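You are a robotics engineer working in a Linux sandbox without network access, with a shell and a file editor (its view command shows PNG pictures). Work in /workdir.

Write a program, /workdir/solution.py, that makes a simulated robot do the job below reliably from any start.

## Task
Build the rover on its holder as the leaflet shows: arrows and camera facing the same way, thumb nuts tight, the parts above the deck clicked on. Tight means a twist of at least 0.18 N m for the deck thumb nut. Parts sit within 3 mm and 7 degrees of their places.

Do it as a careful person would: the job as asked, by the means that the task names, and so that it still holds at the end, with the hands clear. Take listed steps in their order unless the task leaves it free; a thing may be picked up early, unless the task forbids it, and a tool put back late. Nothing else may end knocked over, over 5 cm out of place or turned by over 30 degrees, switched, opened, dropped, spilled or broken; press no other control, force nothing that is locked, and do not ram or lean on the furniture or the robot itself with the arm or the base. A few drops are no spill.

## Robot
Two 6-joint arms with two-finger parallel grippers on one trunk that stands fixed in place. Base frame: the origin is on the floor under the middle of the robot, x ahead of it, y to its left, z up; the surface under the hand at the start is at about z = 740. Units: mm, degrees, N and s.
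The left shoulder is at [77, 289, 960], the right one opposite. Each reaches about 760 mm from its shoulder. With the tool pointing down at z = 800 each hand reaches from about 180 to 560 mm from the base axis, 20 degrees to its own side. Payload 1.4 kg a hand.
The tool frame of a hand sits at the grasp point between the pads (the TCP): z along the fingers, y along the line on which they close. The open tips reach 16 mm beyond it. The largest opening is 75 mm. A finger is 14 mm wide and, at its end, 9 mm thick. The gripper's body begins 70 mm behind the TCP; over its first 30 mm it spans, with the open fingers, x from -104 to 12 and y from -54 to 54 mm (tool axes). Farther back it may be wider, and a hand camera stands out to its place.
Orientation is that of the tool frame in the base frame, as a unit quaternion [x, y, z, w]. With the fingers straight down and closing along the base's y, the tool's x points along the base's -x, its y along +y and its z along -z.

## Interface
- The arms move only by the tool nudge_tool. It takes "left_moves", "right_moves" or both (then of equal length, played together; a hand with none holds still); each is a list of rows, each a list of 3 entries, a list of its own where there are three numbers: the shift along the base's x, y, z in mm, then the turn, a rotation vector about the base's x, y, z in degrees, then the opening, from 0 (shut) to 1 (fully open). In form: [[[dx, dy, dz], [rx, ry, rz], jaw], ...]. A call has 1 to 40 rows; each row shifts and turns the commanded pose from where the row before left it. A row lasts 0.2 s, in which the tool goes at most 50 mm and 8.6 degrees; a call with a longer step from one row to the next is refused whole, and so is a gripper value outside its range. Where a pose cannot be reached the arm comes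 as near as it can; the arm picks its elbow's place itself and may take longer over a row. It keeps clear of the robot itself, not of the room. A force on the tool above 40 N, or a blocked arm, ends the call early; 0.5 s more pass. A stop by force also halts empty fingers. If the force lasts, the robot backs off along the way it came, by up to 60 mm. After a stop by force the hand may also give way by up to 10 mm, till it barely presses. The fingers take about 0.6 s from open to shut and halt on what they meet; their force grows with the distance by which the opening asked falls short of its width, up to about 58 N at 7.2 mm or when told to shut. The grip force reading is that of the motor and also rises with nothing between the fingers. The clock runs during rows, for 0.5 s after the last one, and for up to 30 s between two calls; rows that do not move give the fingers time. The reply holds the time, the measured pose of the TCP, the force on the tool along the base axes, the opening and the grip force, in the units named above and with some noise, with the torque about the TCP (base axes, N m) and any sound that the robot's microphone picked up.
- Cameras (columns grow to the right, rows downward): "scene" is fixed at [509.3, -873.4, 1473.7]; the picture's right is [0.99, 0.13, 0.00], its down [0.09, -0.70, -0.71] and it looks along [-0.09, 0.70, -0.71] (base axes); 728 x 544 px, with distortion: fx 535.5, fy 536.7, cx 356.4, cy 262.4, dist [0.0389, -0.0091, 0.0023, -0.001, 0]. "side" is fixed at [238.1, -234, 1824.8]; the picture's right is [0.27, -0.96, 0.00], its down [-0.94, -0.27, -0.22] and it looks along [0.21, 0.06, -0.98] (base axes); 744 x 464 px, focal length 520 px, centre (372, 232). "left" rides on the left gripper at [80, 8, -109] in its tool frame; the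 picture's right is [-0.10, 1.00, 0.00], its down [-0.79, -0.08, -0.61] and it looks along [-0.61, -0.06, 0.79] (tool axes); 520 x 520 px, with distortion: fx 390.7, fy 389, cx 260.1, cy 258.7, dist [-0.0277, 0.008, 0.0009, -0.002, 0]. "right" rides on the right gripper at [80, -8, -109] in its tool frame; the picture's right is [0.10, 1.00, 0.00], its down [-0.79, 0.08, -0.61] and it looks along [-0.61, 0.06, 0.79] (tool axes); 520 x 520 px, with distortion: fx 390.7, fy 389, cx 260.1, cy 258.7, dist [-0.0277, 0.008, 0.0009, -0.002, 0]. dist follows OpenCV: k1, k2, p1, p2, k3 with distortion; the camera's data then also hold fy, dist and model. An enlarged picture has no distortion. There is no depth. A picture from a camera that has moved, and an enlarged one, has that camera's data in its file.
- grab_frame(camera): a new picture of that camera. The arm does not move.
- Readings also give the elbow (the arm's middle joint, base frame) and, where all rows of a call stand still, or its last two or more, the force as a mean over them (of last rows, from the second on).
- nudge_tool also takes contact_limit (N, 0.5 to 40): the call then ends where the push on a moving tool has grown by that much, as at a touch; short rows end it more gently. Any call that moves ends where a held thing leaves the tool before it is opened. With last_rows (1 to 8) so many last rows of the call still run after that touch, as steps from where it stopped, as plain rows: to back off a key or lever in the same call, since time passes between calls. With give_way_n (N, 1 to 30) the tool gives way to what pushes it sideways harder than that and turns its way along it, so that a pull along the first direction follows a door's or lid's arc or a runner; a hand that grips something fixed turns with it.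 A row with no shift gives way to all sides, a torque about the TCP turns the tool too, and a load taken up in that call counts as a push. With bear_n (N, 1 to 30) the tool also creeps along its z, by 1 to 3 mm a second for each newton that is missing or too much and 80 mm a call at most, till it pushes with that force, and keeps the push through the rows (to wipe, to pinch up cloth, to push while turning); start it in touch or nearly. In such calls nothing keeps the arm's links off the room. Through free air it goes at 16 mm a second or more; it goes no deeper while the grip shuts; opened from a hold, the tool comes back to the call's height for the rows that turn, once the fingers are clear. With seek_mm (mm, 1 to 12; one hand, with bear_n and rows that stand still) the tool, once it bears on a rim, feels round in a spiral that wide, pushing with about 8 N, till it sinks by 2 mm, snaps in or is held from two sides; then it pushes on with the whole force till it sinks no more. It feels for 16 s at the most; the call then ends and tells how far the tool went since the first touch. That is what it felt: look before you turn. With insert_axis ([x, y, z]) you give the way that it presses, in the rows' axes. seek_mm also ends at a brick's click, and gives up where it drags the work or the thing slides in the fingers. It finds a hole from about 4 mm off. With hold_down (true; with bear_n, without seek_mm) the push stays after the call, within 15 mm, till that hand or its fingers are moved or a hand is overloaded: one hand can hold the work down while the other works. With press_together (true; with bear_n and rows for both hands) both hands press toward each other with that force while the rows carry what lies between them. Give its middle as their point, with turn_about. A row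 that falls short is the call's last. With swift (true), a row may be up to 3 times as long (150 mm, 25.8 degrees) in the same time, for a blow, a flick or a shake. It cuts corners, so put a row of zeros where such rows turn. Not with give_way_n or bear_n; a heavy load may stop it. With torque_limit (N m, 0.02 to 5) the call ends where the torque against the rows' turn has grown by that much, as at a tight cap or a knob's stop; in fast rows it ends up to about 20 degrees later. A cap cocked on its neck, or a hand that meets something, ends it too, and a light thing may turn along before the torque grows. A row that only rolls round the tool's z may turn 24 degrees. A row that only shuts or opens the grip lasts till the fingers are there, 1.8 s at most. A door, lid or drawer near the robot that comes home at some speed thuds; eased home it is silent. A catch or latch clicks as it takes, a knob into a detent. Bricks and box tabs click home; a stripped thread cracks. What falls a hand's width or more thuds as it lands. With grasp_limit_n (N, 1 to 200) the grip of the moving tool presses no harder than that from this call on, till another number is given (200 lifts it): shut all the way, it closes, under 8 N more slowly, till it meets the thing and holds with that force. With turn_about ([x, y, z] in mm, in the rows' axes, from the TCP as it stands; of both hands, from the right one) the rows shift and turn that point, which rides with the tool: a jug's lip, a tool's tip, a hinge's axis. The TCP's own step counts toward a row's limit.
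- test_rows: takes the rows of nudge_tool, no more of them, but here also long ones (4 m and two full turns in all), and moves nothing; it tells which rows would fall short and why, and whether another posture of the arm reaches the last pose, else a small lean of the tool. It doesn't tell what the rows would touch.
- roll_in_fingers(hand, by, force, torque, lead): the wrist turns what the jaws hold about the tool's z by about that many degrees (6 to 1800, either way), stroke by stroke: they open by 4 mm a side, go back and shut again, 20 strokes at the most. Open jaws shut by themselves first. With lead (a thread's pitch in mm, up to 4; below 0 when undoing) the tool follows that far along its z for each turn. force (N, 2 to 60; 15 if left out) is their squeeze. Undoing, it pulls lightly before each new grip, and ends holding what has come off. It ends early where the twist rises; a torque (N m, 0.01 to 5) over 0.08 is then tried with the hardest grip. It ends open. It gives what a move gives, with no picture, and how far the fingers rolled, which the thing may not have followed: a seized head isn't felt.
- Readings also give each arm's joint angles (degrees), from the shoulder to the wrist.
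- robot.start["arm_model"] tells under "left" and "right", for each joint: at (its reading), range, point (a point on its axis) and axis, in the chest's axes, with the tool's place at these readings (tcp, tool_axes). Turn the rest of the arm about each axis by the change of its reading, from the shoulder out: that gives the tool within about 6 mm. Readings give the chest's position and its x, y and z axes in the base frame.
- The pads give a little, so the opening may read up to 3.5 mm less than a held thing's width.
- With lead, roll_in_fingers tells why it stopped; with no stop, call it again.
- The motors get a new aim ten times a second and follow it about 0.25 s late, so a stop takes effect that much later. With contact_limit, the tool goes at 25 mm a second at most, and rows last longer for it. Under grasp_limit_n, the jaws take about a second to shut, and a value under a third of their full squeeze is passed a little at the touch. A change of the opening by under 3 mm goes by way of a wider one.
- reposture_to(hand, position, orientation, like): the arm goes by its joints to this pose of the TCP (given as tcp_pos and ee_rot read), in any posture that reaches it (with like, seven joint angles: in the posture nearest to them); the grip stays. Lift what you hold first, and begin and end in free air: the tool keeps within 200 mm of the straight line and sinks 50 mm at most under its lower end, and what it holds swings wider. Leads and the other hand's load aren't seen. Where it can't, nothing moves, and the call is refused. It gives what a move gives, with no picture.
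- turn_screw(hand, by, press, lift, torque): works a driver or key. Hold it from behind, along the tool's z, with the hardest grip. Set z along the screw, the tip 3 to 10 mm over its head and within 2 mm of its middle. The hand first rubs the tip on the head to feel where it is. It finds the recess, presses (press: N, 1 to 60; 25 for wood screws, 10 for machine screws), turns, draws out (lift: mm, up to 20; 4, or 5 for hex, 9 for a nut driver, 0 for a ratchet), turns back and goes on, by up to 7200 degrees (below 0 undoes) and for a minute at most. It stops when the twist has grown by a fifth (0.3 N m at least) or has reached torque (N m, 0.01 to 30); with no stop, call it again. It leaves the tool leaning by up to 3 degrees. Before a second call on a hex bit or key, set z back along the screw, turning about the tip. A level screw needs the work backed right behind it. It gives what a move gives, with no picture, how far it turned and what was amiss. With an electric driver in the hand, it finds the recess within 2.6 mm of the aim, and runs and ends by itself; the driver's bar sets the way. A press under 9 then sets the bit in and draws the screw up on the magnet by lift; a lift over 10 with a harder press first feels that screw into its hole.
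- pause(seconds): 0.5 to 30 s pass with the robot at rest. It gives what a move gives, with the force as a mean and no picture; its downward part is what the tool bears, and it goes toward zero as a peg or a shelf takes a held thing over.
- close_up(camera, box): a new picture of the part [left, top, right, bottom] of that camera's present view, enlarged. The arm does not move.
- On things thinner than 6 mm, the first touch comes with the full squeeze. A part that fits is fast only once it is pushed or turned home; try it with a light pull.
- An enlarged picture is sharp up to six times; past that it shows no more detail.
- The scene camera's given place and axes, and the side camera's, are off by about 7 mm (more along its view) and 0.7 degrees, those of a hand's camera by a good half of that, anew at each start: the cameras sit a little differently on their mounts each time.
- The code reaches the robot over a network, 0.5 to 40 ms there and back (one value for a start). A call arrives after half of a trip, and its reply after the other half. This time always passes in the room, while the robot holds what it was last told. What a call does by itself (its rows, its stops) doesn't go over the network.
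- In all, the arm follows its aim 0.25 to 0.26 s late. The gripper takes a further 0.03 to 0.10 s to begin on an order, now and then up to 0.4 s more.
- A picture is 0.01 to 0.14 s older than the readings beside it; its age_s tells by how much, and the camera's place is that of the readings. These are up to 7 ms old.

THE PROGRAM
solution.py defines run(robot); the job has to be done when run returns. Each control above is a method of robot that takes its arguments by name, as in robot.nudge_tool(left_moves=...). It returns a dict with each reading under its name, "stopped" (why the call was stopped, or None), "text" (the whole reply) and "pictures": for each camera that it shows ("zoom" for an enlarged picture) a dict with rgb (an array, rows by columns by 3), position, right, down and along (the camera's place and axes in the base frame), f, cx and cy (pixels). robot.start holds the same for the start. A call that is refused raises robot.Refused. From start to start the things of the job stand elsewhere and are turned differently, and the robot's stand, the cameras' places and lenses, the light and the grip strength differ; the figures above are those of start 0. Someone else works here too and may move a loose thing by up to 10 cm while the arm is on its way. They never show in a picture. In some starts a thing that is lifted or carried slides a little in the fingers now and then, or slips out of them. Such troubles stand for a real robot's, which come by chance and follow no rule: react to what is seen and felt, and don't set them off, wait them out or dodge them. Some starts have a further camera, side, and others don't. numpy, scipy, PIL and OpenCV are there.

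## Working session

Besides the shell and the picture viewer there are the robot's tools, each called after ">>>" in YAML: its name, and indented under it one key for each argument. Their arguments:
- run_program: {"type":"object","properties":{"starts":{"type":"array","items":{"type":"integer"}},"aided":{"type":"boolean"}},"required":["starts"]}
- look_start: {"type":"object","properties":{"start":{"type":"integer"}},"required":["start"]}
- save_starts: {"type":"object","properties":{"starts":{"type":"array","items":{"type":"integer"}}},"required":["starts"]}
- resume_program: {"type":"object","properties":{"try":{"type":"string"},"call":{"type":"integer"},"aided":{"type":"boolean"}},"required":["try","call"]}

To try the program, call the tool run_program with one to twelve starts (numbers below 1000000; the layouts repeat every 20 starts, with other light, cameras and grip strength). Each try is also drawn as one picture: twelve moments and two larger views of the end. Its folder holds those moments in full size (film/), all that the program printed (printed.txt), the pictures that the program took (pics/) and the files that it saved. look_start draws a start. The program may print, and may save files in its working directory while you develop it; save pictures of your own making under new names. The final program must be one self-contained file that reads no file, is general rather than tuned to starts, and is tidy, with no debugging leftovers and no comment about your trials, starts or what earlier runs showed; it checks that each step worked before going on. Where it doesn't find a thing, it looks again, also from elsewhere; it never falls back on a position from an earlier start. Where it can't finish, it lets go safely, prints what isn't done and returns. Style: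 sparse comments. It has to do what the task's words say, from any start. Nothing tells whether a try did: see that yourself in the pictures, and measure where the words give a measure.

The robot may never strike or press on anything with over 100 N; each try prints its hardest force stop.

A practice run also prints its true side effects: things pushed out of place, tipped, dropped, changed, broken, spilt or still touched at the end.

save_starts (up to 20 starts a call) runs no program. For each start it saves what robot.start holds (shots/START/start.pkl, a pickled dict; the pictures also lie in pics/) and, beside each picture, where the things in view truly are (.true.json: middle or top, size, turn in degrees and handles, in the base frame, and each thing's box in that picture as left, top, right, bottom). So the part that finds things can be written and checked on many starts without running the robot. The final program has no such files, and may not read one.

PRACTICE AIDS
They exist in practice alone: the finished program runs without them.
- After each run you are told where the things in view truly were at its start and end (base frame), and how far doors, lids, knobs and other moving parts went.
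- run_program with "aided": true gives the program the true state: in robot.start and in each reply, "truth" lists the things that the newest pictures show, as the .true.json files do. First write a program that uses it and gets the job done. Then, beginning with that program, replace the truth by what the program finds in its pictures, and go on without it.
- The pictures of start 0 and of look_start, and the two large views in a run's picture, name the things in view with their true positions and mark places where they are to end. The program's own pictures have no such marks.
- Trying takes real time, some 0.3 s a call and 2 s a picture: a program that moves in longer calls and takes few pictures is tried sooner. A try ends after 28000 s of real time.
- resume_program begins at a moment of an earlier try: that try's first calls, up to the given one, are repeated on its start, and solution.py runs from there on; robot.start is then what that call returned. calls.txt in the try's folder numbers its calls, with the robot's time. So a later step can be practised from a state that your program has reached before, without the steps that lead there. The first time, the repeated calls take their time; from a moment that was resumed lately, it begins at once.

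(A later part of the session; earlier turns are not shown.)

```bash
cd /workdir && cat src/40_arm.py
```

```text
# ---------------------------------------------------------------- the arms

LOWER = np.array([-148, -88, 16, -88, 2, -118.0])
UPPER = np.array([173, 118, 175, 88, 178, 118.0])
STIFFNESS = np.array([80, 80, 80, 10, 10, 10]) * DEG
FASTEST = np.array([40, 35, 40, 45, 45, 60.0])
LAG = np.array([0.06, 0.06, 0.06, 0.2, 0.2, 0.2])
ROW = 0.2
SPAN = 75.0
FOCAL = 390.0
TIP = np.array([44.0, 0.0, 166.25])


def chain(side, q):
    """A point on each joint's axis, the axes, and the tool's pose, for joint angles q."""
    q = np.moveaxis(np.asarray(q, float), -1, 0)
    turn = spin(2, side * q[0])
    base = np.broadcast_to([60.0, -300.0 * side, 960.0], turn.shape[:-1])
    shoulder = base + 20 * turn[..., 0]
    elbow = shoulder + 264 * (turn @ spin(1, q[1]))[..., 2]
    wrist = elbow + turn @ spin(1, q[1] + q[2]) @ np.array([-60.0, 0.0, 245.0])
    pitch = turn @ spin(1, q[1] + q[2] + q[3])
    hand = wrist + 74 * pitch[..., 2]
    R = pitch @ spin(0, side * (q[4] - 90)) @ spin(2, side * q[5])
    axes = [side * turn[..., 2]] + [turn[..., 1]] * 3 + [side * pitch[..., 0], side * R[..., 2]]
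    return np.stack([base, shoulder, elbow, wrist, hand, hand], -2), np.stack(axes, -2), pose(hand + R @ TIP, R)


def solve(side, T):
    """Joint angles for the tool's pose; the elbow is left straight where it is out of reach."""
    R = T[..., :3, :3]
    x, y, z = np.moveaxis(T[..., :3, 3] - R @ TIP - [60.0, -300.0 * side, 960.0], -1, 0)
    turn = np.arctan2(y, x) / DEG
    M = spin(2, -turn) @ R
    pitch = wrap(np.arctan2(M[..., 0, 2], M[..., 2, 2]) / DEG - 140) + 140
    M = spin(1, -pitch) @ M
    swing = np.arctan2(-M[..., 1, 2], M[..., 2, 2]) / DEG
    roll = np.arctan2(-M[..., 0, 1], M[..., 0, 0]) / DEG
    r, z = np.hypot(x, y) - 20 - 74 * np.sin(pitch * DEG), z - 74 * np.cos(pitch * DEG)
    upper, fore = 264.0, np.hypot(60, 245)
    bend = np.arccos(np.clip((r * r + z * z - upper ** 2 - fore ** 2) / (2 * upper * fore), -1, 1))
    lift = (np.arctan2(r, z) - np.arctan2(fore * np.sin(bend), upper + fore * np.cos(bend))) / DEG
    elbow = (bend + np.arctan2(60, 245)) / DEG
    return np.stack([side * turn, lift, elbow, pitch - lift - elbow, 90 + side * swing, side * roll], -1)


def leeway(q):
    """Degrees left to the nearest joint's end."""
    return np.minimum(q - LOWER - [0, 0, 4, 0, 0, 0], UPPER - q).min(-1)


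def joint_torques(side, q, force, point):
    """Torques in N m that make up a force at a point of the hand."""
    points, axes, _ = chain(side, q)
    return np.sum(axes * np.cross(np.asarray(point)[..., None, :] - points, force), -1) / 1000


def own_weight(side, q):
    points, axes, T = chain(side, q)
    middles = [(points[..., 1, :] + points[..., 2, :]) / 2, (points[..., 2, :] + points[..., 3, :]) / 2,
               points[..., 3, :], points[..., 4, :], points[..., 4, :] + 70 * T[..., :3, 2]]
    return sum(np.sum(axes * np.cross(middle[..., None, :] - points, -UP), -1) * (np.arange(6) <= k + 1) * mass / 102
               for k, (middle, mass) in enumerate(zip(middles, (1.4, 1.0, 0.45, 0.35, 0.9))))


def friction(side, q):
    """Degrees by which each joint trails its aim; that grows with the joint's load."""
    return [0.33, 0.45, 0.35, 0.5, 0.63, 0.57] + np.abs(own_weight(side, q)) * [0, 0.085, 0.09, 0.3, 0.3, 0]


def camera_pose(picture):
    U, _, V = np.linalg.svd(np.c_[picture['right'], picture['down'], picture['along']])
    return pose(picture['position'], U @ V)


class Errors:
    """How an arm differs from its readings: its stand, its joints' zeros, their flex and slack, its fingers' place."""
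    SPREAD = np.r_[20, 20, 10, 1, 1, 3, 0.01, [1.5] * 2, [3] * 3, 0.001, [0.1] * 2, [0.7] * 2, 0.1, [0.06] * 6, [2] * 3, [0.3] * 3]
    USUAL = np.r_[[0] * 12, 0, 0.1, 0.1, 0.7, 0.3, 0, [-0.1] * 6, [0] * 6]

    def __init__(self, values=USUAL):
        self.values = values
        self.zero, self.flex, self.slack = values[6:24].reshape(3, 6)
        self.stand, self.tip = twist_pose(values[:6]), twist_pose(values[24:])


class Arm:
    """One arm, driven by its joints, with each aim set ahead by what friction and damping hold back."""

    def __init__(self, robot, name):
        self.robot, self.name, self.side = robot, name, 1 if name == 'right' else -1
        self.home = pose([60, -300 * self.side, 960])
        self.errors, self.jaw, self.load = Errors(), SPAN, (0.0, np.zeros(3))
        self.read(robot.start)
        self.aim = self.q.copy()
        self.mount = inv(chain(self.side, self.q)[2]) @ camera_pose(robot.start['pictures'][name])
        self.camera, self.wood = self.mount, None

    def read(self, reply):
        p = reply[self.name + '_tcp_pos']
        turned = solve(self.side, pose(p, Rotation.from_quat(reply[self.name + '_ee_rot']).as_matrix()))
        q = (turned + np.delete(reply[self.name + '_joint angles'], 2)) / 2
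        self.q = solve(self.side, pose(p, chain(self.side, q)[2][:3, :3]))
        self.gap, self.stopped, self.text = reply[self.name + '_finger_gap'], reply.get('stopped'), reply.get('text', '')

    def sag(self, q):
        """What must be added to the aims to bear the arm and its load: a weight at a point in the tool's frame."""
        weight, point = self.load
        T = chain(self.side, q)[2]
        torque = joint_torques(self.side, q, weight * UP, T[..., :3, 3] + T[..., :3, :3] @ point)
        return torque / STIFFNESS - 0.02 * own_weight(self.side, q)

    def strain(self):
        return np.clip((self.aim - self.q - self.sag(self.q)) / friction(self.side, self.q), -1, 1)

    def offsets(self, q, strain, errors):
        return errors.zero + errors.flex * own_weight(self.side, q) + errors.slack * strain

    def tool_at(self, q, strain=0.0, errors=None):
        errors = errors or self.errors
        T = chain(self.side, q + self.offsets(q, strain, errors))[2]
        return self.home @ errors.stand @ inv(self.home) @ T @ errors.tip

    def rough_joints(self, T):
        return solve(self.side, self.home @ inv(self.errors.stand) @ inv(self.home) @ T @ inv(self.errors.tip)) - self.errors.zero

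    def joints_for(self, T, strain=0.0):
        q = self.rough_joints(T)
        true = q + self.errors.zero
        return true - self.offsets(true - self.offsets(q, strain, self.errors), strain, self.errors)

    def nearest_joints(self, tools):
        """Joint angles for tool poses; where a joint would pass its end, the tool leans in or out instead."""
        across = unit(np.cross(tools[:, :3, 3] - self.home[:3, 3], UP))
        leans = np.r_[0, np.outer(np.arange(3, 50, 3), [1, -1]).ravel()]
        turns = Rotation.from_rotvec((leans[:, None, None] * DEG * across).reshape(-1, 3)).as_matrix()
        q = self.joints_for(pose(tools[:, :3, 3], turns.reshape(len(leans), -1, 3, 3) @ tools[:, :3, :3]))
        spare = np.minimum(q - LOWER - [0, 0, 12, 0, 0, 0], UPPER - q)[..., 1:4].min(-1)
        best = np.argmax(np.minimum(spare, 2.5) - 0.01 * np.abs(leans)[:, None], 0)
        return np.clip(q[best, np.arange(len(tools))], LOWER + [2, 2, 6, 2, 2, 2], UPPER - 2)

    @property
    def tool(self):
        return self.tool_at(self.q, self.strain())

    def synchronise(self, q=None):
        """Give the arm an aim outright, so that it is known again."""
        self.aim = np.clip(self.q + self.sag(self.q), LOWER + 1, UPPER - 1) if q is None else q
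        T = chain(self.side, self.aim)[2]
        try:
            self.read(self.robot.reposture_to(hand=self.name, position=T[:3, 3].tolist(), like=np.insert(self.aim, 2, 0).tolist(),
                                              orientation=Rotation.from_matrix(T[:3, :3]).as_quat().tolist()))
        except self.robot.Refused:
            say('refused reposture')
            self.aim = self.q.copy()

    def send(self, aims, **options):
        """Play joint aims, one for each row, split where a row would be too long; tells whether all were played."""
        path = [self.aim]
        for aim in np.clip(aims, LOWER + 0.3, UPPER - 0.3):
            step = pose_twist(inv(chain(self.side, path[-1])[2]) @ chain(self.side, aim)[2])
            path += list(np.linspace(path[-1], aim, 2 + int(max(norm(step[:3]) / 47, norm(step[3:]) / 8.2)))[1:])
        T = chain(self.side, path)[2]
        shifts = np.diff(T[:, :3, 3], axis=0)
        turns = Rotation.from_matrix(T[1:, :3, :3] @ T[:-1, :3, :3].transpose(0, 2, 1)).as_rotvec() / DEG
        rows = [[s, t, self.jaw / SPAN] for s, t in zip(shifts.tolist(), turns.tolist())]
        for first in range(0, len(rows), 40):
            self.read(self.robot.nudge_tool(**{self.name + '_moves': rows[first:first + 40]}, **options))
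            self.aim = path[min(first + 40, len(rows))]
            if self.stopped or 'short by' in self.text:
                stopped = self.stopped or 'out of reach'
                self.synchronise()
                self.stopped = stopped
                return False
        return True

    def follow(self, path, hold=2, still=0.1):
        """Run through joint angles, one for each row."""
        path = np.vstack([self.q, path])
        steps = np.diff(path, axis=0)
        ways = np.sign(steps) * (np.abs(path - self.q).max(0) > still)
        for k in range(1, len(ways)):
            ways[k] = np.where(np.abs(steps[k]) < 0.01, ways[k - 1], ways[k])
        aims = path[1:] + self.sag(path[1:]) + friction(self.side, path[1:]) * ways
        aims[:-1] += (steps[1:] + steps[:-1]) / 2 * LAG / ROW
        return self.send(np.vstack([aims] + [aims[-1]] * hold))

    def paced(self, route, speed):
        """One set of joint angles for each row along a route, easing in and out; speed is in mm a second."""
        route = np.vstack([np.linspace(a, b, 9)[:-1] for a, b in zip([self.q, *route], route)] + [route[-1]])
        T = chain(self.side, route)[2]
        steps = pose_twist(inv(T[:-1]) @ T[1:])
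        seconds = np.r_[0, np.cumsum(np.max([norm(steps[:, :3]) / speed, norm(steps[:, 3:]) / min(38, speed / 2.5),
                                             np.max(np.abs(np.diff(route, axis=0)) / FASTEST, 1)], 0))]
        ease = 1 + speed // 90
        k = np.arange(int(seconds[-1] / ROW + ease) + 1) + 0.5
        rate = np.minimum(np.minimum(k + 0.3, k[::-1]) / ease, 1)
        at = np.cumsum(rate) / rate.sum() * seconds[-1]
        return np.stack([np.interp(at, seconds, joint) for joint in route.T], 1)

    def go(self, route, speed=180.0, hold=2):
        return self.follow(self.paced(np.atleast_2d(route), speed), hold)

    def glide(self, targets, speed=70.0, hold=2, point=None):
        """Move the tool along straight lines through the poses; for a point's sake, the wrist does the finest turn."""
        tools = [self.tool]
        for T in targets:
            start, twist = tools[-1], pose_twist(inv(tools[-1]) @ T)
            tools += list(start @ twist_pose(np.linspace(0, 1, 2 + int(norm(twist[:3]) / 12))[1:, None] * twist))
        q = self.joints_for(np.array(tools), self.strain())
        steps = np.diff(q, axis=0)
        strain = np.where(np.abs(steps) > 0.1, np.sign(steps), self.strain())
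        q = self.joints_for(np.array(tools[1:]), strain)
        if point is not None and np.abs(q[:, 0] - self.q[0]).max() < 0.3:
            points, axes, _ = chain(self.side, q[-1])
            J = np.vstack([np.cross(axes, point - points).T * DEG, axes.T]) * np.c_[[3, 3, 3, 1, 1, 3]]
            q += np.outer(self.q[0] - q[:, 0], np.r_[1, np.linalg.lstsq(J[:, 1:], -J[:, 0], rcond=None)[0]])
        return self.go(np.clip(q, LOWER, UPPER), speed, hold)

    def pushing(self, force, point, q):
        """The aims that make a force at a point of the hand, with the joints at q."""
        ways = np.sign(self.joints_for(shifted(self.tool, 3 * unit(force))) - self.joints_for(self.tool))
        return q + self.sag(q) + friction(self.side, q) * ways + joint_torques(self.side, q, force, point) / STIFFNESS

    def push(self, force, point, q=None, rows=4, hold=2):
        aim = self.pushing(force, point, self.q if q is None else q)
        return self.send(np.vstack([np.linspace(self.aim, aim, rows + 1)[1:]] + [aim] * hold))

    def relax(self):
        return self.send(np.linspace(self.aim, self.q + self.sag(self.q), 3)[1:])

    def set_jaw(self, width, rows=1):
        self.jaw = float(np.clip(width, 0, SPAN))
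        return self.send([self.aim] * rows)

    def snap(self, point=None, radius=None):
        """A picture, enlarged round a point if one is given, taken once the arm is still."""
        box = [0, 0, 520, 520]
        if point is not None:
            x, y, z = apply(inv(self.tool @ self.camera), point)
            half = np.clip(FOCAL * radius / max(z, 1), 44, 260)
            middle = np.clip(np.array([x, y]) * FOCAL / max(z, 1) + 260, half, 520 - half)
            box = np.r_[middle - half, middle + half].round().astype(int).tolist()
        for _ in range(3):
            picture = self.robot.close_up(camera=self.name, box=box)['pictures']['zoom']
            before, self.q = self.q, solve(self.side, camera_pose(picture) @ inv(self.mount))
            if norm(np.diff(chain(self.side, [before, self.q])[2][:, :3, 3], axis=0)) < 0.8:
                break
            say('moving', self.q - before)
            self.read(self.robot.pause(seconds=0.5))
        return picture

    def vantages(self, point, distance, slants=(10, 25, 40), rolls=(-40, 0, 40), rise=10):
        """Joint angles from which the camera sees a point just beyond the fingertips."""
        way, slant, roll = (g.ravel() for g in np.meshgrid(np.arange(0, 360, 20.0), slants, rolls))
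        sight = spin(2, way) @ spin(1, -slant) @ np.array([[0, 1, 0], [1, 0, 0], [0, 0, -1.0]]) @ spin(2, roll)
        q = self.joints_for(pose(point - distance * sight[..., 2], sight @ spin(0, -rise)) @ inv(self.camera))
        return q[leeway(q) > 3]

    def calibrate(self, sightings):
        """Fit the errors to sightings: (q, strain, a thing's pose from the camera, its true pose)."""
        q, strain, seen, true = (np.array(column) for column in zip(*sightings))

        def misfit(values):
            off = pose_twist(inv(true) @ self.tool_at(q, strain, Errors(values)) @ self.camera @ seen)
            return np.r_[(off / [0.5, 0.5, 0.6, 0.25, 0.25, 0.15]).ravel(), (values - Errors.USUAL) / Errors.SPREAD]

        result = least_squares(misfit, self.errors.values, x_scale=Errors.SPREAD, loss='soft_l1', f_scale=2.0, max_nfev=12)
        self.errors = Errors(result.x)
        return result.fun[:6 * len(q)].reshape(-1, 6)
```

```bash
cd /workdir && cat src/35_table.py src/45_world.py src/55_steps.py
```

```text
# ---------------------------------------------------------------- what lies on the table

CELL = 3.0
GRID = np.stack(np.meshgrid(np.arange(120, 900, CELL), np.arange(-880, 620, CELL), indexing='ij'), -1)
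SHOULDERS = np.array([[60, 300], [60, -300]])
IN_REACH = norm(GRID[:, :, None] - SHOULDERS).min(-1) < 800


def disc(radius):
    return cv2.getStructuringElement(cv2.MORPH_ELLIPSE, (2 * int(radius / CELL) + 1,) * 2)


def regions(mask, least):
    """The connected parts of a map that cover at least so many mm2, the largest first."""
    _, labels, stats, _ = cv2.connectedComponentsWithStats(mask.astype(np.uint8))
    return [labels == k for k in np.argsort(-stats[:, 4]) if k and stats[k, 4] * CELL ** 2 >= least]


def on_map(layer, xy):
    index = np.clip(np.round((np.asarray(xy)[..., :2] - GRID[0, 0]) / CELL), 0, np.array(layer.shape) - 1).astype(int)
    return layer[index[..., 0], index[..., 1]]


class Map:
    """The colours that the views show on a level plane, leaving out what the known (shape, pose) pairs cover."""

    def __init__(self, views, known=(), z=TABLE):
        X = np.concatenate([GRID, np.full(GRID.shape[:2] + (1,), z)], -1)
        self.count = np.zeros(GRID.shape[:2], np.float32)
        total = np.zeros((len(COLOURS),) + GRID.shape[:2], np.float32)
        self.bare = np.zeros(GRID.shape[:2], bool)
        for view in views:
            uv = view.project(X)
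            use = view.inside(uv, 2) & (norm(X - view.T[:3, 3]) < 2.2 * (view.T[2, 3] - z))
            u, v = uv[use].round().astype(int).T
            shown = ~(view.cover(view.blockers, 8) | view.cover(known, int(4 * view.f[0] / (view.T[2, 3] - z))))[v, u]
            use[use] = shown
            shares = view.shares()[:, v[shown], u[shown]]
            total[:, use] += shares
            self.count[use] += 1
            self.bare[use] |= shares[0] > 0.6
        self.share = dict(zip(COLOURS, total / np.maximum(self.count, 1)))
        wood = cv2.morphologyEx(self.bare.astype(np.uint8), cv2.MORPH_OPEN, disc(12))
        self.table = np.zeros_like(wood)
        if wood.any():
            cv2.fillConvexPoly(self.table, cv2.convexHull(cv2.findNonZero(wood)), 1)
        self.table = self.table > 0
        self.covered = (self.count > 0) & ~self.bare & (cv2.erode(self.table.astype(np.uint8), disc(6)) > 0)

    def plates(self, colour):
        """The likeliest middles of a plate of this colour, the best first."""
        share = np.where(self.count > 0, 2 * self.share[colour] * self.table - 1, 0).astype(np.float32)
        inner, outer = (cv2.filter2D(share, -1, disc(r).astype(np.float32)) for r in (95, 135))
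        score = (inner - 0.8 * (outer - inner).clip(0)) / disc(95).sum() * IN_REACH
        places = []
        while score.max() > 0.05 and len(places) < 3:
            places.append(GRID[np.unravel_index(np.argmax(score), score.shape)])
            score[norm(GRID - places[-1]) < 120] = 0
        return places

    def fixtures(self):
        """The large things that aren't parts, such as the leaflet."""
        whole = cv2.morphologyEx(self.covered.astype(np.uint8), cv2.MORPH_CLOSE, disc(6))
        core = cv2.morphologyEx(whole, cv2.MORPH_OPEN, disc(42))
        return (cv2.morphologyEx(whole, cv2.MORPH_OPEN, disc(9)) & cv2.dilate(core, disc(30))) > 0

    def spots(self, skip):
        """The middles of the small unexplained patches, each with its area and the colours seen there."""
        odd = (self.count > 0) & (self.share['wood'] + self.share['blue'] < 0.55) & self.table & IN_REACH
        odd = odd.astype(np.uint8) & (cv2.dilate(skip.astype(np.uint8), disc(9)) == 0)
        odd = cv2.morphologyEx(cv2.morphologyEx(odd, cv2.MORPH_CLOSE, disc(3)), cv2.MORPH_OPEN, disc(3))
        return [(GRID[patch].mean(0), patch.sum() * CELL ** 2, {c: self.share[c][patch].mean() for c in COLOURS})
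                for patch in regions(odd, 110)]


def best_views(views, point, radius, taken=()):
    """The views that show the surroundings of a point, the clearest first."""
    X = point + np.vstack([ring(radius, 0, n=8), ring(radius / 2, radius / 2, n=4)])
    marks = [np.mean(v.inside(v.project(X), 3) & ~v.hidden(X, taken, 3)) for v in views]
    worth = [m ** 4 / norm(v.T[:3, 3] - point) for m, v in zip(marks, views)]
    return [views[k] for k in np.argsort(worth)[::-1] if marks[k] > 0.4]


def lying(kind, T):
    """What is known of a thing's pose from its lying on the table."""
    loose = kind is DRIVE or T[2, 2] < 0.99
    return information(T, (8, 8, 6 if loose else 2.5), (10, 10, 12) if loose else (1, 1, 12), about=kind.shape.centre)


def postures(kind, place, fallen):
    """Lists of poses in which a thing may lie at a place, the likeliest list first."""
    def turned(down, lift=0.0):
        period = kind.period if abs(down[2]) == 1 else 360
        yaws = np.arange(0, period or 1, 6 if kind.shape.radius > 80 else 15)
        return [shifted(kind.resting(unit(down), *place[:2], yaw), lift * UP) for yaw in yaws]

    yield turned(kind.downs[0], CHASSIS_TOP - PLATE - TABLE if kind is CHASSIS else 0)
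    if kind is DRIVE:
        yield [T for x in (-0.5, 0, 0.5) for y in (-0.65, -0.3, 0.05) for T in turned([x, y, -1.01], 3)]
    if fallen:
        yield from map(turned, kind.downs[1:])


def search(view, kind, place, span, taken=(), fallen=False):
    """The best Fit of a thing of this kind that lies within span mm of a place on the table."""
    best = None
    for poses in postures(kind, place, fallen):
        fits = [settle(view, kind, T, taken) for T in slide(view, kind.shape, poses, span, taken)[:2 + len(poses) // 70]]
        best = max(fits + [best] * bool(best), key=lambda fit: fit.score)
        if kind is DRIVE and (best.score < 0.2 or best.score > 0.72) and not fallen:
            break
    turns = range(kind.alike, 360, kind.alike) if kind.alike else ()
    return max([best] + [settle(view, kind, best.T @ flat(0, 0, 0, yaw), taken) for yaw in turns], key=lambda fit: fit.score)


def settle(view, kind, T, taken=()):
    first = np.clip(0.12 * kind.shape.radius * view.scale(T[:3, 3]), 5, 16)
    return refine(view, kind.shape, T, lying(kind, T), blockers=taken, reaches=np.geomspace(first, 2.5, 6))


def gain(fit):
    return fit.area * (2 * fit.match - 1) * fit.found


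def convincing(fit):
    return fit.found > 0.55 and fit.match > 0.66 and fit.seen > 0.45


# ---------------------------------------------------------------- the world

CHEST = np.array([[x, y, z] for x, z in ((163, 800), (163, 820), (163, 838), (130, 838), (90, 838), (50, 838))
                  for y in range(-440, 441, 16)], float)


class Thing:
    def __init__(self, kind, T, trust=1.0):
        self.kind, self.shape, self.T, self.trust = kind, kind.shape, T, trust
        self.loose = kind in PINCHES
        self.failures = []

    @property
    def middle(self):
        return apply(self.T, self.shape.centre)


class World:
    """The things found so far, the points on the furniture, and a map of the table."""

    def __init__(self):
        self.things, self.furniture, self.doubts = [], CHEST, []
        self.fixtures = np.zeros(GRID.shape[:2], bool)
        self.open_table = np.zeros(GRID.shape[:2])

    def add(self, kind, fit):
        self.things.append(Thing(kind, fit.T, fit.score))
        return self.things[-1]

    def near(self, point, reach, without=()):
        return [t for t in self.things if t not in without and norm(t.middle - point) < reach + t.shape.radius]

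    def bodies(self, point=np.zeros(3), reach=np.inf, without=()):
        return [(t.shape, t.T) for t in self.near(point, reach, without)]

    def points(self, point, reach, spacing, without=()):
        X = np.vstack([self.furniture] + [apply(T, shape.cloud(spacing)) for shape, T in self.bodies(point, reach, without)])
        return X[norm(X - point) < reach]

    def chart(self, views):
        """Take the table's extent and the large things on it from the views; those rise toward their far side."""
        table = Map(views, self.bodies())
        self.fixtures = table.fixtures()
        points = [CHEST]
        for patch in regions(self.fixtures, 2000):
            xy = GRID[::4, ::4][patch[::4, ::4]]
            tops = np.minimum(70 + 1.73 * (norm(xy) - norm(xy).min()), 260)
            rim = ~(cv2.erode(patch.astype(np.uint8), disc(14)) > 0)[::4, ::4][patch[::4, ::4]]
            points += [np.c_[xy, TABLE + tops], np.c_[xy, TABLE + tops / 2][rim], np.c_[xy, TABLE + 8 + 0 * tops][rim]]
        self.furniture = np.vstack(points)
        self.open_table = CELL * distance_transform_edt(table.table & ~self.fixtures)

    def find_plate(self, views, kind):
        height = CHASSIS_TOP if kind is CHASSIS else TABLE + PLATE
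        for place in Map(views, self.bodies(), height).plates(kind.colour):
            for view in best_views(views, np.r_[place, height], 90)[:2]:
                fit = search(view, kind, place, 25, self.bodies())
                if fit.found > 0.4 and fit.match > 0.75:
                    return self.add(kind, fit)
        return None

    def find_rest(self, views):
        table = Map(views, (), TABLE + 12)
        strips = cv2.morphologyEx(np.uint8(table.share['beech'] > 0.3), cv2.MORPH_CLOSE, disc(9))
        for strip in regions(strips * (self.open_table > 20), 2000)[:1]:
            place = GRID[strip].mean(0)
            fits = [search(view, REST, place, 35, self.bodies()) for view in best_views(views, np.r_[place, TABLE], 70)[:3]]
            if fits:
                self.add(REST, max(fits, key=lambda fit: fit.found * fit.seen))

    def notice(self, views, fallen=False):
        """Add the parts that the views show in unexplained places; what stays unexplained becomes a doubt."""
        doubts = []
        for _ in range(2):
            earlier, doubts = doubts, []
            for spot in Map(views, self.bodies(), TABLE + 12).spots(self.fixtures):
                place, area, colours = spot
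                if any(norm(place - other[0]) < 3 for other in earlier) or not self.identify(views, *spot, fallen):
                    doubts.append(spot)
        self.doubts += doubts

    def identify(self, views, place, area, colours, fallen):
        point = np.r_[place, TABLE + 12]
        near = self.bodies(point, 110)
        if any(shape.gap(apply(inv(T), [point]))[0] < 3 for shape, T in near):
            return False
        kinds = [kind for kind in KIT if colours[kind.colour] + colours['red'] * (kind is BUTTON) > 0.12
                 and area > 0.15 * kind.shape.radius ** 2]
        for view in best_views(views, point, 30, near)[:1] if kinds else ():
            fits = {kind: search(view, kind, place, 12 + np.sqrt(area) / 2, near, fallen) for kind in kinds}
            kind = max(fits, key=lambda k: gain(fits[k]))
            if convincing(fits[kind]):
                return self.add(kind, fits[kind])
        return False


# ---------------------------------------------------------------- the leaflet's steps

class Step:
    """Where the parts of a kind sit on their base, how deep they go in, and how they are pushed home."""

    def __init__(self, kind, base, seats, depth, push=4.0, clicks=False, **limits):
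        self.kind, self.base, self.seats, self.depth = kind, base, seats, depth
        self.push, self.clicks, self.limits = push, clicks, {'steepest': 50, 'ease': 32, **limits}

    def site(self, world, thing, T, **options):
        return Site(world, thing, T, [(self.depth + 12) * UP], **{**self.limits, **options})


STEPS = [
    Step(BATTERY, CHASSIS, [flat(0, -3.9, 0)], 8),
    Step(DRIVE, CHASSIS, [flat(0, 0, 0, 120 * k) @ flat(0, 72.2, 0) for k in range(3)], 7.6),
    Step(SPACER, CHASSIS, [pose(at) for at in STUDS], STUD_TOP),
    Step(DECK, CHASSIS, [flat(0, 0, DECK_TOP)], STUD_TOP - DECK_TOP + PLATE),
    Step(NUT, DECK, [pose(at) for at in STUDS], STUD_TOP - DECK_TOP, ease=10),
    Step(BUTTON, DECK, [flat(50, -22, 0)], 10, 20, True),
    Step(BOARD, DECK, [flat(0, 52, 4)], 7, 20, True),
    Step(MAST, DECK, [flat(0, -2, 0)], 23, 20, True),
    Step(CAMERA, MAST, [flat(0, 0, 86.2)], 9, 20, True),
]


def choose(world, arms, step, things, seats, rover):
    """The next Move toward filling one of the seats, with its thing, and the seat's number if it ends there."""
    starts = {thing: Site(world, thing, thing.T, way_out(world, thing)) for thing in things}
    ends = {(thing, k): step.site(world, thing, T) for thing in things for k, T in seats.items()}
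    best, limit = None, np.inf
    for (thing, k), end in ends.items():
        move = best_move(arms, starts[thing], end, limit)
        if move:
            best, limit = (move, thing, k), move.cost
    for thing in sorted(things, key=lambda t: min(starts[t].effort(arm).min() for arm in arms)):
        if limit < 2.2:
            break
        k = min(seats, key=lambda k: min(ends[thing, k].effort(arm).min() for arm in arms))
        move = staged_move(world, arms, thing, starts[thing], ends[thing, k], rover)
        if move and move.cost + 0.6 < limit:
            return move, thing, None
    return best
```

```bash
cd /workdir && cat src/50_plan.py
```

```text
# ---------------------------------------------------------------- planning

STEEPEST = 64.0
HOVER = 38.0


@functools.lru_cache(maxsize=None)
def field(shape):
    return Field(shape, *((1.0, 16) if shape is FINGER else (3.0, 45) if shape.radius > 80 else (1.5, 24)))


def in_frames(T, X):
    return (X.astype(np.float32) - T[:, None, :3, 3].astype(np.float32)) @ T[:, :3, :3].astype(np.float32)


def hand_room(T, gaps, fine, coarse):
    """How far the hand at the poses T is from the table and from points; its body counts as nearer than it is."""
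    lowest = [(T[:, 2, None, :3] * shape.points).sum(-1) + T[:, 2, 3:] - TABLE for shape in (FINGER, BODY)]
    fingers = np.minimum(lowest[0], lowest[0] - 2 * T[:, 2, 1:2] * FINGER.points[:, 1]).min(1) - np.abs(T[:, 2, 1]) * gaps / 2
    X = in_frames(T, fine)
    X[..., 1] = np.abs(X[..., 1]) - np.reshape(gaps, (-1, 1)) / 2
    fingers = np.minimum(fingers, field(FINGER)(X).min(1, initial=15))
    body = np.minimum(lowest[1].min(1), field(BODY)(in_frames(T, coarse)).min(1, initial=42))
    return np.minimum(fingers, body / 2 - 2)


def link_room(arm, q, points):
    """The same for the wrist and the forearm."""
    joints = chain(arm.side, q)[0][:, 2:5]
    X = np.concatenate([np.linspace(joints[:, 0], joints[:, 1], 6, axis=1), joints[:, 2:]], 1)
    distance = np.minimum(cKDTree(points).query(X, distance_upper_bound=120)[0], X[..., 2] - TABLE)
    return (distance.min(1) - 50) / 2


class Grasps:
    """Tool poses in a kind's frame: one row for each of its twins, one column for each sort of grasp."""

    def __init__(self, kind, poses, widths, costs):
        self.poses, self.widths, self.costs = kind.twins[:, None] @ np.array(poses), np.array(widths), np.array(costs)


@functools.lru_cache(maxsize=None)
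def grasps_of(kind):
    poses, widths, costs = [], [], []
    for point, axis, width, cost in PINCHES[kind]:
        start = np.c_[np.roll(axis, -1), axis, np.roll(axis, 1)]
        for flip in (0, 180) if kind.period in (180, 360) else (0,):
            for R in start @ spin(1, np.arange(0, 360, 7.5)) @ spin(2, flip):
                for depth, extra in ((9, 0), (12.5, 0.35)):
                    poses.append(pose(point - depth * R[:, 2], R))
                    widths.append(width)
                    costs.append(cost + extra)
    poses, widths, own = np.array(poses), np.array(widths), kind.shape.cloud(4)
    X = in_frames(poses, own)
    X[..., 1] = np.abs(X[..., 1]) - widths[:, None] / 2 - 3
    keep = (field(FINGER)(X).min(1) > 1.4) & (field(BODY)(in_frames(poses, own)).min(1) > 8)
    return Grasps(kind, poses[keep], widths[keep], np.array(costs)[keep])


def effort(arm, tools, rise=HOVER, steepest=STEEPEST, ease=45.0):
    """The cost of tool poses by their slant and their nearness to the joints' ends; infinite out of reach."""
    slant = np.arccos(np.clip(-tools[..., 2, 2], -1, 1)) / DEG
    cost = np.full(slant.shape, np.inf)
    able = slant < steepest
    spare = np.minimum(*(leeway(arm.rough_joints(shifted(tools[able], lift * UP))) for lift in (0, rise)))
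    cost[able] = np.where(spare > 1.5, (slant[able] / ease) ** 2 + 0.6 * ramp(-spare, -12, 0) ** 2, np.inf)
    return cost


class Site:
    """A thing at a pose where it is to be taken or left, and the room that the hand has there."""

    def __init__(self, world, thing, T, way_out=(HOVER * UP,), favoured=None, grasps=None, **limits):
        self.T, self.way_out, self.favoured, self.limits = T, np.array(way_out), favoured, limits
        self.grasps = grasps or grasps_of(thing.kind)
        self.least = 0.3 if grasps else 1.2
        self.tools, middle = T @ self.grasps.poses, apply(T, thing.shape.centre)
        self.fine, self.coarse = world.points(middle, 125, 5, [thing]), world.points(middle, 420, 12, [thing])
        self.with_own = np.vstack([self.fine, apply(T, thing.shape.cloud(5))])
        self.efforts, self.rated, self.shunned = {}, {}, list(thing.failures)

    def effort(self, arm):
        if arm not in self.efforts:
            cost = effort(arm, self.tools, self.way_out[-1, 2], **self.limits)
            for tool in self.shunned:
                off = inv(tool) @ self.tools
                cost += 0.7 * (norm(off[..., :3, 3]) < 12) * (np.trace(off, axis1=-2, axis2=-1) > 3.85)
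            if self.favoured is not None:
                cost += 0.4 * ramp(4 - np.trace(inv(self.favoured) @ self.tools, axis1=-2, axis2=-1), 0, 0.2)
            self.efforts[arm] = cost
        return self.efforts[arm]

    def rate(self, arm, sort):
        """The cheapest use of one sort of grasp here: cost, twin, opening, and the way by which the empty hand comes."""
        if (arm, sort) not in self.rated:
            base, best = self.effort(arm)[:, sort], (np.inf, 0, 0, None)
            for twin in np.argsort(base):
                if base[twin] >= best[0] - 0.05:
                    break
                room, opening, way = self.room(arm, self.tools[twin, sort], self.grasps.widths[sort])
                cost = base[twin] + 1.2 * ramp(-room, -6, 0) ** 2
                if room > self.least and cost < best[0]:
                    best = (cost, twin, opening, way)
            self.rated[arm, sort] = best
        return self.rated[arm, sort]

    def room(self, arm, tool, width):
        shut = hand_room(tool[None], width, self.fine, self.coarse)[0]
        best = (-np.inf, 0, None)
        if shut < self.least:
            return best
        path = np.vstack([np.linspace(a, b, 4)[1:] for a, b in zip([np.zeros(3), *self.way_out], self.way_out)])
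        shut = min(shut, hand_room(pose(tool[:3, 3] + path, tool[:3, :3]), width, self.fine, self.coarse).min(),
                   link_room(arm, arm.rough_joints(tool[None]), np.vstack([CHEST[:1], self.coarse]))[0])
        for spare, way in itertools.product((17, 9), (HOVER * UP, -HOVER * tool[:3, 2])):
            opening = min(width + spare, SPAN)
            tools = pose(tool[:3, 3] + np.linspace(0, 1, 5)[:, None] * way, tool[:3, :3])
            room = min(shut, hand_room(tools, opening, self.with_own, self.coarse).min())
            if room > best[0] + 0.5 and leeway(arm.rough_joints(tools[-1])) > 0.5:
                best = (room, opening, way)
            if best[0] >= min(shut, 5.5):
                break
        return best


class Move:
    """One way to take a thing from one site and leave it at another with the same grasp."""

    def __init__(self, arm, sort, start, end):
        self.arm, self.start, self.end = arm, start, end
        self.cost, twin, self.opening, self.way_in = start.rate(arm, sort)
        self.grasp, self.width = start.grasps.poses[twin, sort], start.grasps.widths[sort]
        if self.cost < np.inf:
            self.cost += start.grasps.costs[sort] + self.end_at(end, sort, self.grasp)

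    def end_at(self, site, sort, grasp):
        """Leave the thing at this site, if the hand has room there; gives the cost."""
        cost, twin, release, way_back = site.rate(self.arm, sort)
        if cost < np.inf:
            self.end, self.goal, self.release, self.way_back = site, site.tools[twin, sort] @ inv(grasp), release, way_back
        return cost


def best_move(arms, start, end, limit=np.inf):
    """The cheapest Move between two sites that costs less than the limit, if there is one."""
    base = np.array([start.effort(arm).min(0) + end.effort(arm).min(0) + start.grasps.costs for arm in arms])
    best = None
    for k, sort in zip(*np.unravel_index(np.argsort(base, None), base.shape)):
        if base[k, sort] >= limit - 0.05:
            break
        move = Move(arms[k], sort, start, end)
        if move.cost < limit:
            best, limit = move, move.cost
    return best


def way_out(world, thing):
    """Shifts that take a thing off the table: straight up, else out from under what is over it first."""
    X = apply(inv(thing.T), world.points(thing.middle, thing.shape.radius + 100, 4, [thing]))
    back = thing.T[:3, :3].T

    def room(path):
        return field(thing.shape)(X - (path @ back.T)[:, None]).min(initial=20)

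    least, rise = min(room(np.zeros((1, 3))), 3) - 0.1, np.linspace(4, HOVER, 9)[:, None] * UP
    if room(rise) >= least:
        return [HOVER * UP]
    for length in (10, 20, 32, 46, 62):
        ends = spin(2, np.arange(0, 360, 15))[:, :, 0] * length + 1.5 * UP
        rooms = [room(end + rise) * (room(np.linspace(0.3, 1, 5)[:, None] * end) >= least - 1.5) for end in ends]
        if max(rooms) > 5:
            return [ends[np.argmax(rooms)], ends[np.argmax(rooms)] + HOVER * UP]
    return [HOVER * UP]


def free_places(world, thing, rover):
    """Places on the open table where a thing can be put down, clear of the others and of the rover."""
    xy = GRID[::8, ::8].reshape(-1, 2)
    radius = norm((thing.shape.points - thing.shape.centre)[:, :2] if thing.T[2, 2] > 0.9 else
                  thing.shape.points - thing.shape.centre).max()
    others = np.vstack([apply(T, shape.cloud(12))[:, :2] for shape, T in world.bodies(without=[thing])] +
                       [[spot[0]] for spot in world.doubts])
    room = np.minimum(np.minimum(cKDTree(others).query(xy)[0], norm(xy - rover[:2, 3]) - 128), on_map(world.open_table, xy))
    keep = (room > radius + 12) & (norm(xy[:, None] - SHOULDERS).min(1) < 560)
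    return xy[keep], 0.5 * ramp(radius - room[keep], -45, -12)


def staged_move(world, arms, thing, start, seat, rover):
    """A Move to a place on the table from which the thing can go to its seat, or else one that brings it nearer to that."""
    kind, grasps = thing.kind, start.grasps
    places, crowding = free_places(world, thing, rover)
    errand = crowding + (norm(places - thing.middle[:2]) + norm(places - rover[:2, 3])) / 1500
    middling = crowding + np.abs(norm(places[:, None] - SHOULDERS) - 380).sum(1) / 500
    finals = {arm: usable(seat, arm, seat.effort(arm).min(0) + grasps.costs, 6) for arm in arms}
    upright = max((kind.twins[:, 2, :3] @ thing.T[2, :3]))
    for down in sorted(kind.downs, key=lambda d: d[2]):
        for onward in (True, False) if down[2] == kind.downs[0, 2] else (False,):
            if not onward and -down[2] < upright + 0.3 and (down[2] != kind.downs[0, 2] or handy(thing)):
                continue
            order = np.argsort(errand if onward else middling)[:90 if onward else 25]
            yaws = np.arange(0, (kind.period or 1) if down[2] == -1 else 360, 20)
            poses = np.array([kind.resting(down, 0, 0, yaw) for yaw in yaws])
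            poses = flat(0, 0, 0) @ pose(np.c_[places[order], 0 * order])[:, None] @ poses
            level = (np.arccos(np.clip(grasps.poses[..., :3, 2] @ down, -1, 1)).min(0) / DEG / 45) ** 2
            firsts = {arm: usable(start, arm, start.effort(arm).min(0) + grasps.costs + np.where(level < 2, level, np.inf), 10)
                      for arm in arms}
            cost = (errand if onward else middling)[order, None] + cheapest(firsts, poses, grasps)
            if onward:
                cost = cost + cheapest(finals, poses, grasps)
            best, limit = None, np.inf
            for i, j in list(zip(*np.unravel_index(np.argsort(cost, None), cost.shape)))[:14]:
                if cost[i, j] >= limit - 0.15:
                    break
                site = Site(world, thing, poses[i, j])
                move = best_move(arms, start, site)
                after = move and onward and best_move(arms, site, seat)
                if move and (after or not onward):
                    total = (errand if onward else middling)[order[i]] + move.cost + (after.cost if onward else 0)
                    if total < limit:
                        best, limit = move, total
            if best:
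                best.cost = limit + (0 if onward else 3)
                return best
    return None


def resting_site(world, arm, thing, rover, grasps):
    """A near place on the table where a thing can be left with the grasp that the hand has, upright if that can be."""
    kind = thing.kind
    places, crowding = free_places(world, thing, rover)
    errand = crowding + norm(places - thing.middle[:2]) / 400
    order = np.argsort(errand)[:40]
    for down in sorted(kind.downs, key=lambda d: d[2]):
        poses = np.array([kind.resting(down, 0, 0, yaw) for yaw in range(0, 360, 20)])
        poses = pose(np.c_[places[order], 0 * order])[:, None] @ poses
        cost = errand[order, None] + cheapest({arm: {0: 0}}, poses, grasps)
        for i, j in list(zip(*np.unravel_index(np.argsort(cost, None), cost.shape)))[:25]:
            site = cost[i, j] < np.inf and Site(world, thing, poses[i, j], grasps=grasps)
            if site and site.rate(arm, 0)[0] < np.inf:
                return site
    return None


def handy(thing):
    return thing.T[2, 2] > 0.8 and norm(thing.middle[:2] - SHOULDERS).max() < 520


def usable(site, arm, base, count):
    """Some cheap sorts of grasp that work at a site, with their costs there."""
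    found = {}
    for sort in np.argsort(base):
        if base[sort] == np.inf or len(found) == count:
            break
        if site.rate(arm, sort)[0] < np.inf:
            found[sort] = site.rate(arm, sort)[0] + site.grasps.costs[sort]
    return found


def cheapest(choices, poses, grasps):
    """For each pose of a thing, the least cost of reaching it with any of the arms' chosen sorts of grasp."""
    cost = np.full(poses.shape[:-2], np.inf)
    for arm, sorts in choices.items():
        for sort, own in sorts.items():
            cost = np.minimum(cost, own + effort(arm, poses[..., None, :, :] @ grasps.poses[:, sort]).min(-1))
    return cost


def route(world, arm, q, held=None, hold=None):
    """Joint angles that lead to q, as low as leaves room for the hand and what it holds."""
    points = world.points(np.array([400, 0, 800]), 1000, 12, [held])
    between = arm.tool_at(np.linspace(arm.q, q, 3 + int(np.abs(q - arm.q).max() / 6)))
    ends = between[[0, -1], :3, 3]
    best = (-np.inf, None)
    for height in np.arange(ends[:, 2].min(), 1130, 20):
        up, down = (np.arange(12, height - z, 24)[:, None] * UP for z in ends[:, 2])
        across = shifted(between, np.maximum(height - between[:, 2, 3:], 0) * UP)
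        tools = [shifted(between[0], d) for d in up] + list(across[1:-1]) + [shifted(between[-1], d) for d in down[::-1]]
        way = np.vstack([arm.nearest_joints(np.array(tools)), q])
        path = np.vstack([arm.q, way])
        steps = 1 + (norm(np.diff(arm.tool_at(path)[:, :3, 3], axis=0)) // 16).astype(int)
        path = np.vstack([np.linspace(a, b, n + 1)[:-1] for a, b, n in zip(path, path[1:], steps)] + [q])
        tools = arm.tool_at(path)
        near = points[cKDTree(tools[:, :3, 3]).query(points, distance_upper_bound=420)[0] < 420]
        near = np.vstack([CHEST[:1], near])
        room = np.minimum(hand_room(tools, max(arm.gap, arm.jaw), near, near), link_room(arm, path, near))
        if held:
            T = tools @ hold
            lowest = apply(T, held.shape.points)[..., 2].min(1) - TABLE
            room = np.minimum(room, np.minimum(field(held.shape)(in_frames(T, near)).min(1), lowest) * 0.7)
        away = norm(tools[:, None, :3, 3] - ends) + np.abs(path[:, None] - path[[0, -1]]).max(-1)
        wanted = np.minimum(13, (room[[0, -1]] - 2.5 + 0.1 * away).min(1))
        margin = (room - wanted).min()
        if margin > best[0] + 0.5:
            best = (margin, way)
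        if margin >= 0:
            return way
    return best[1]
```

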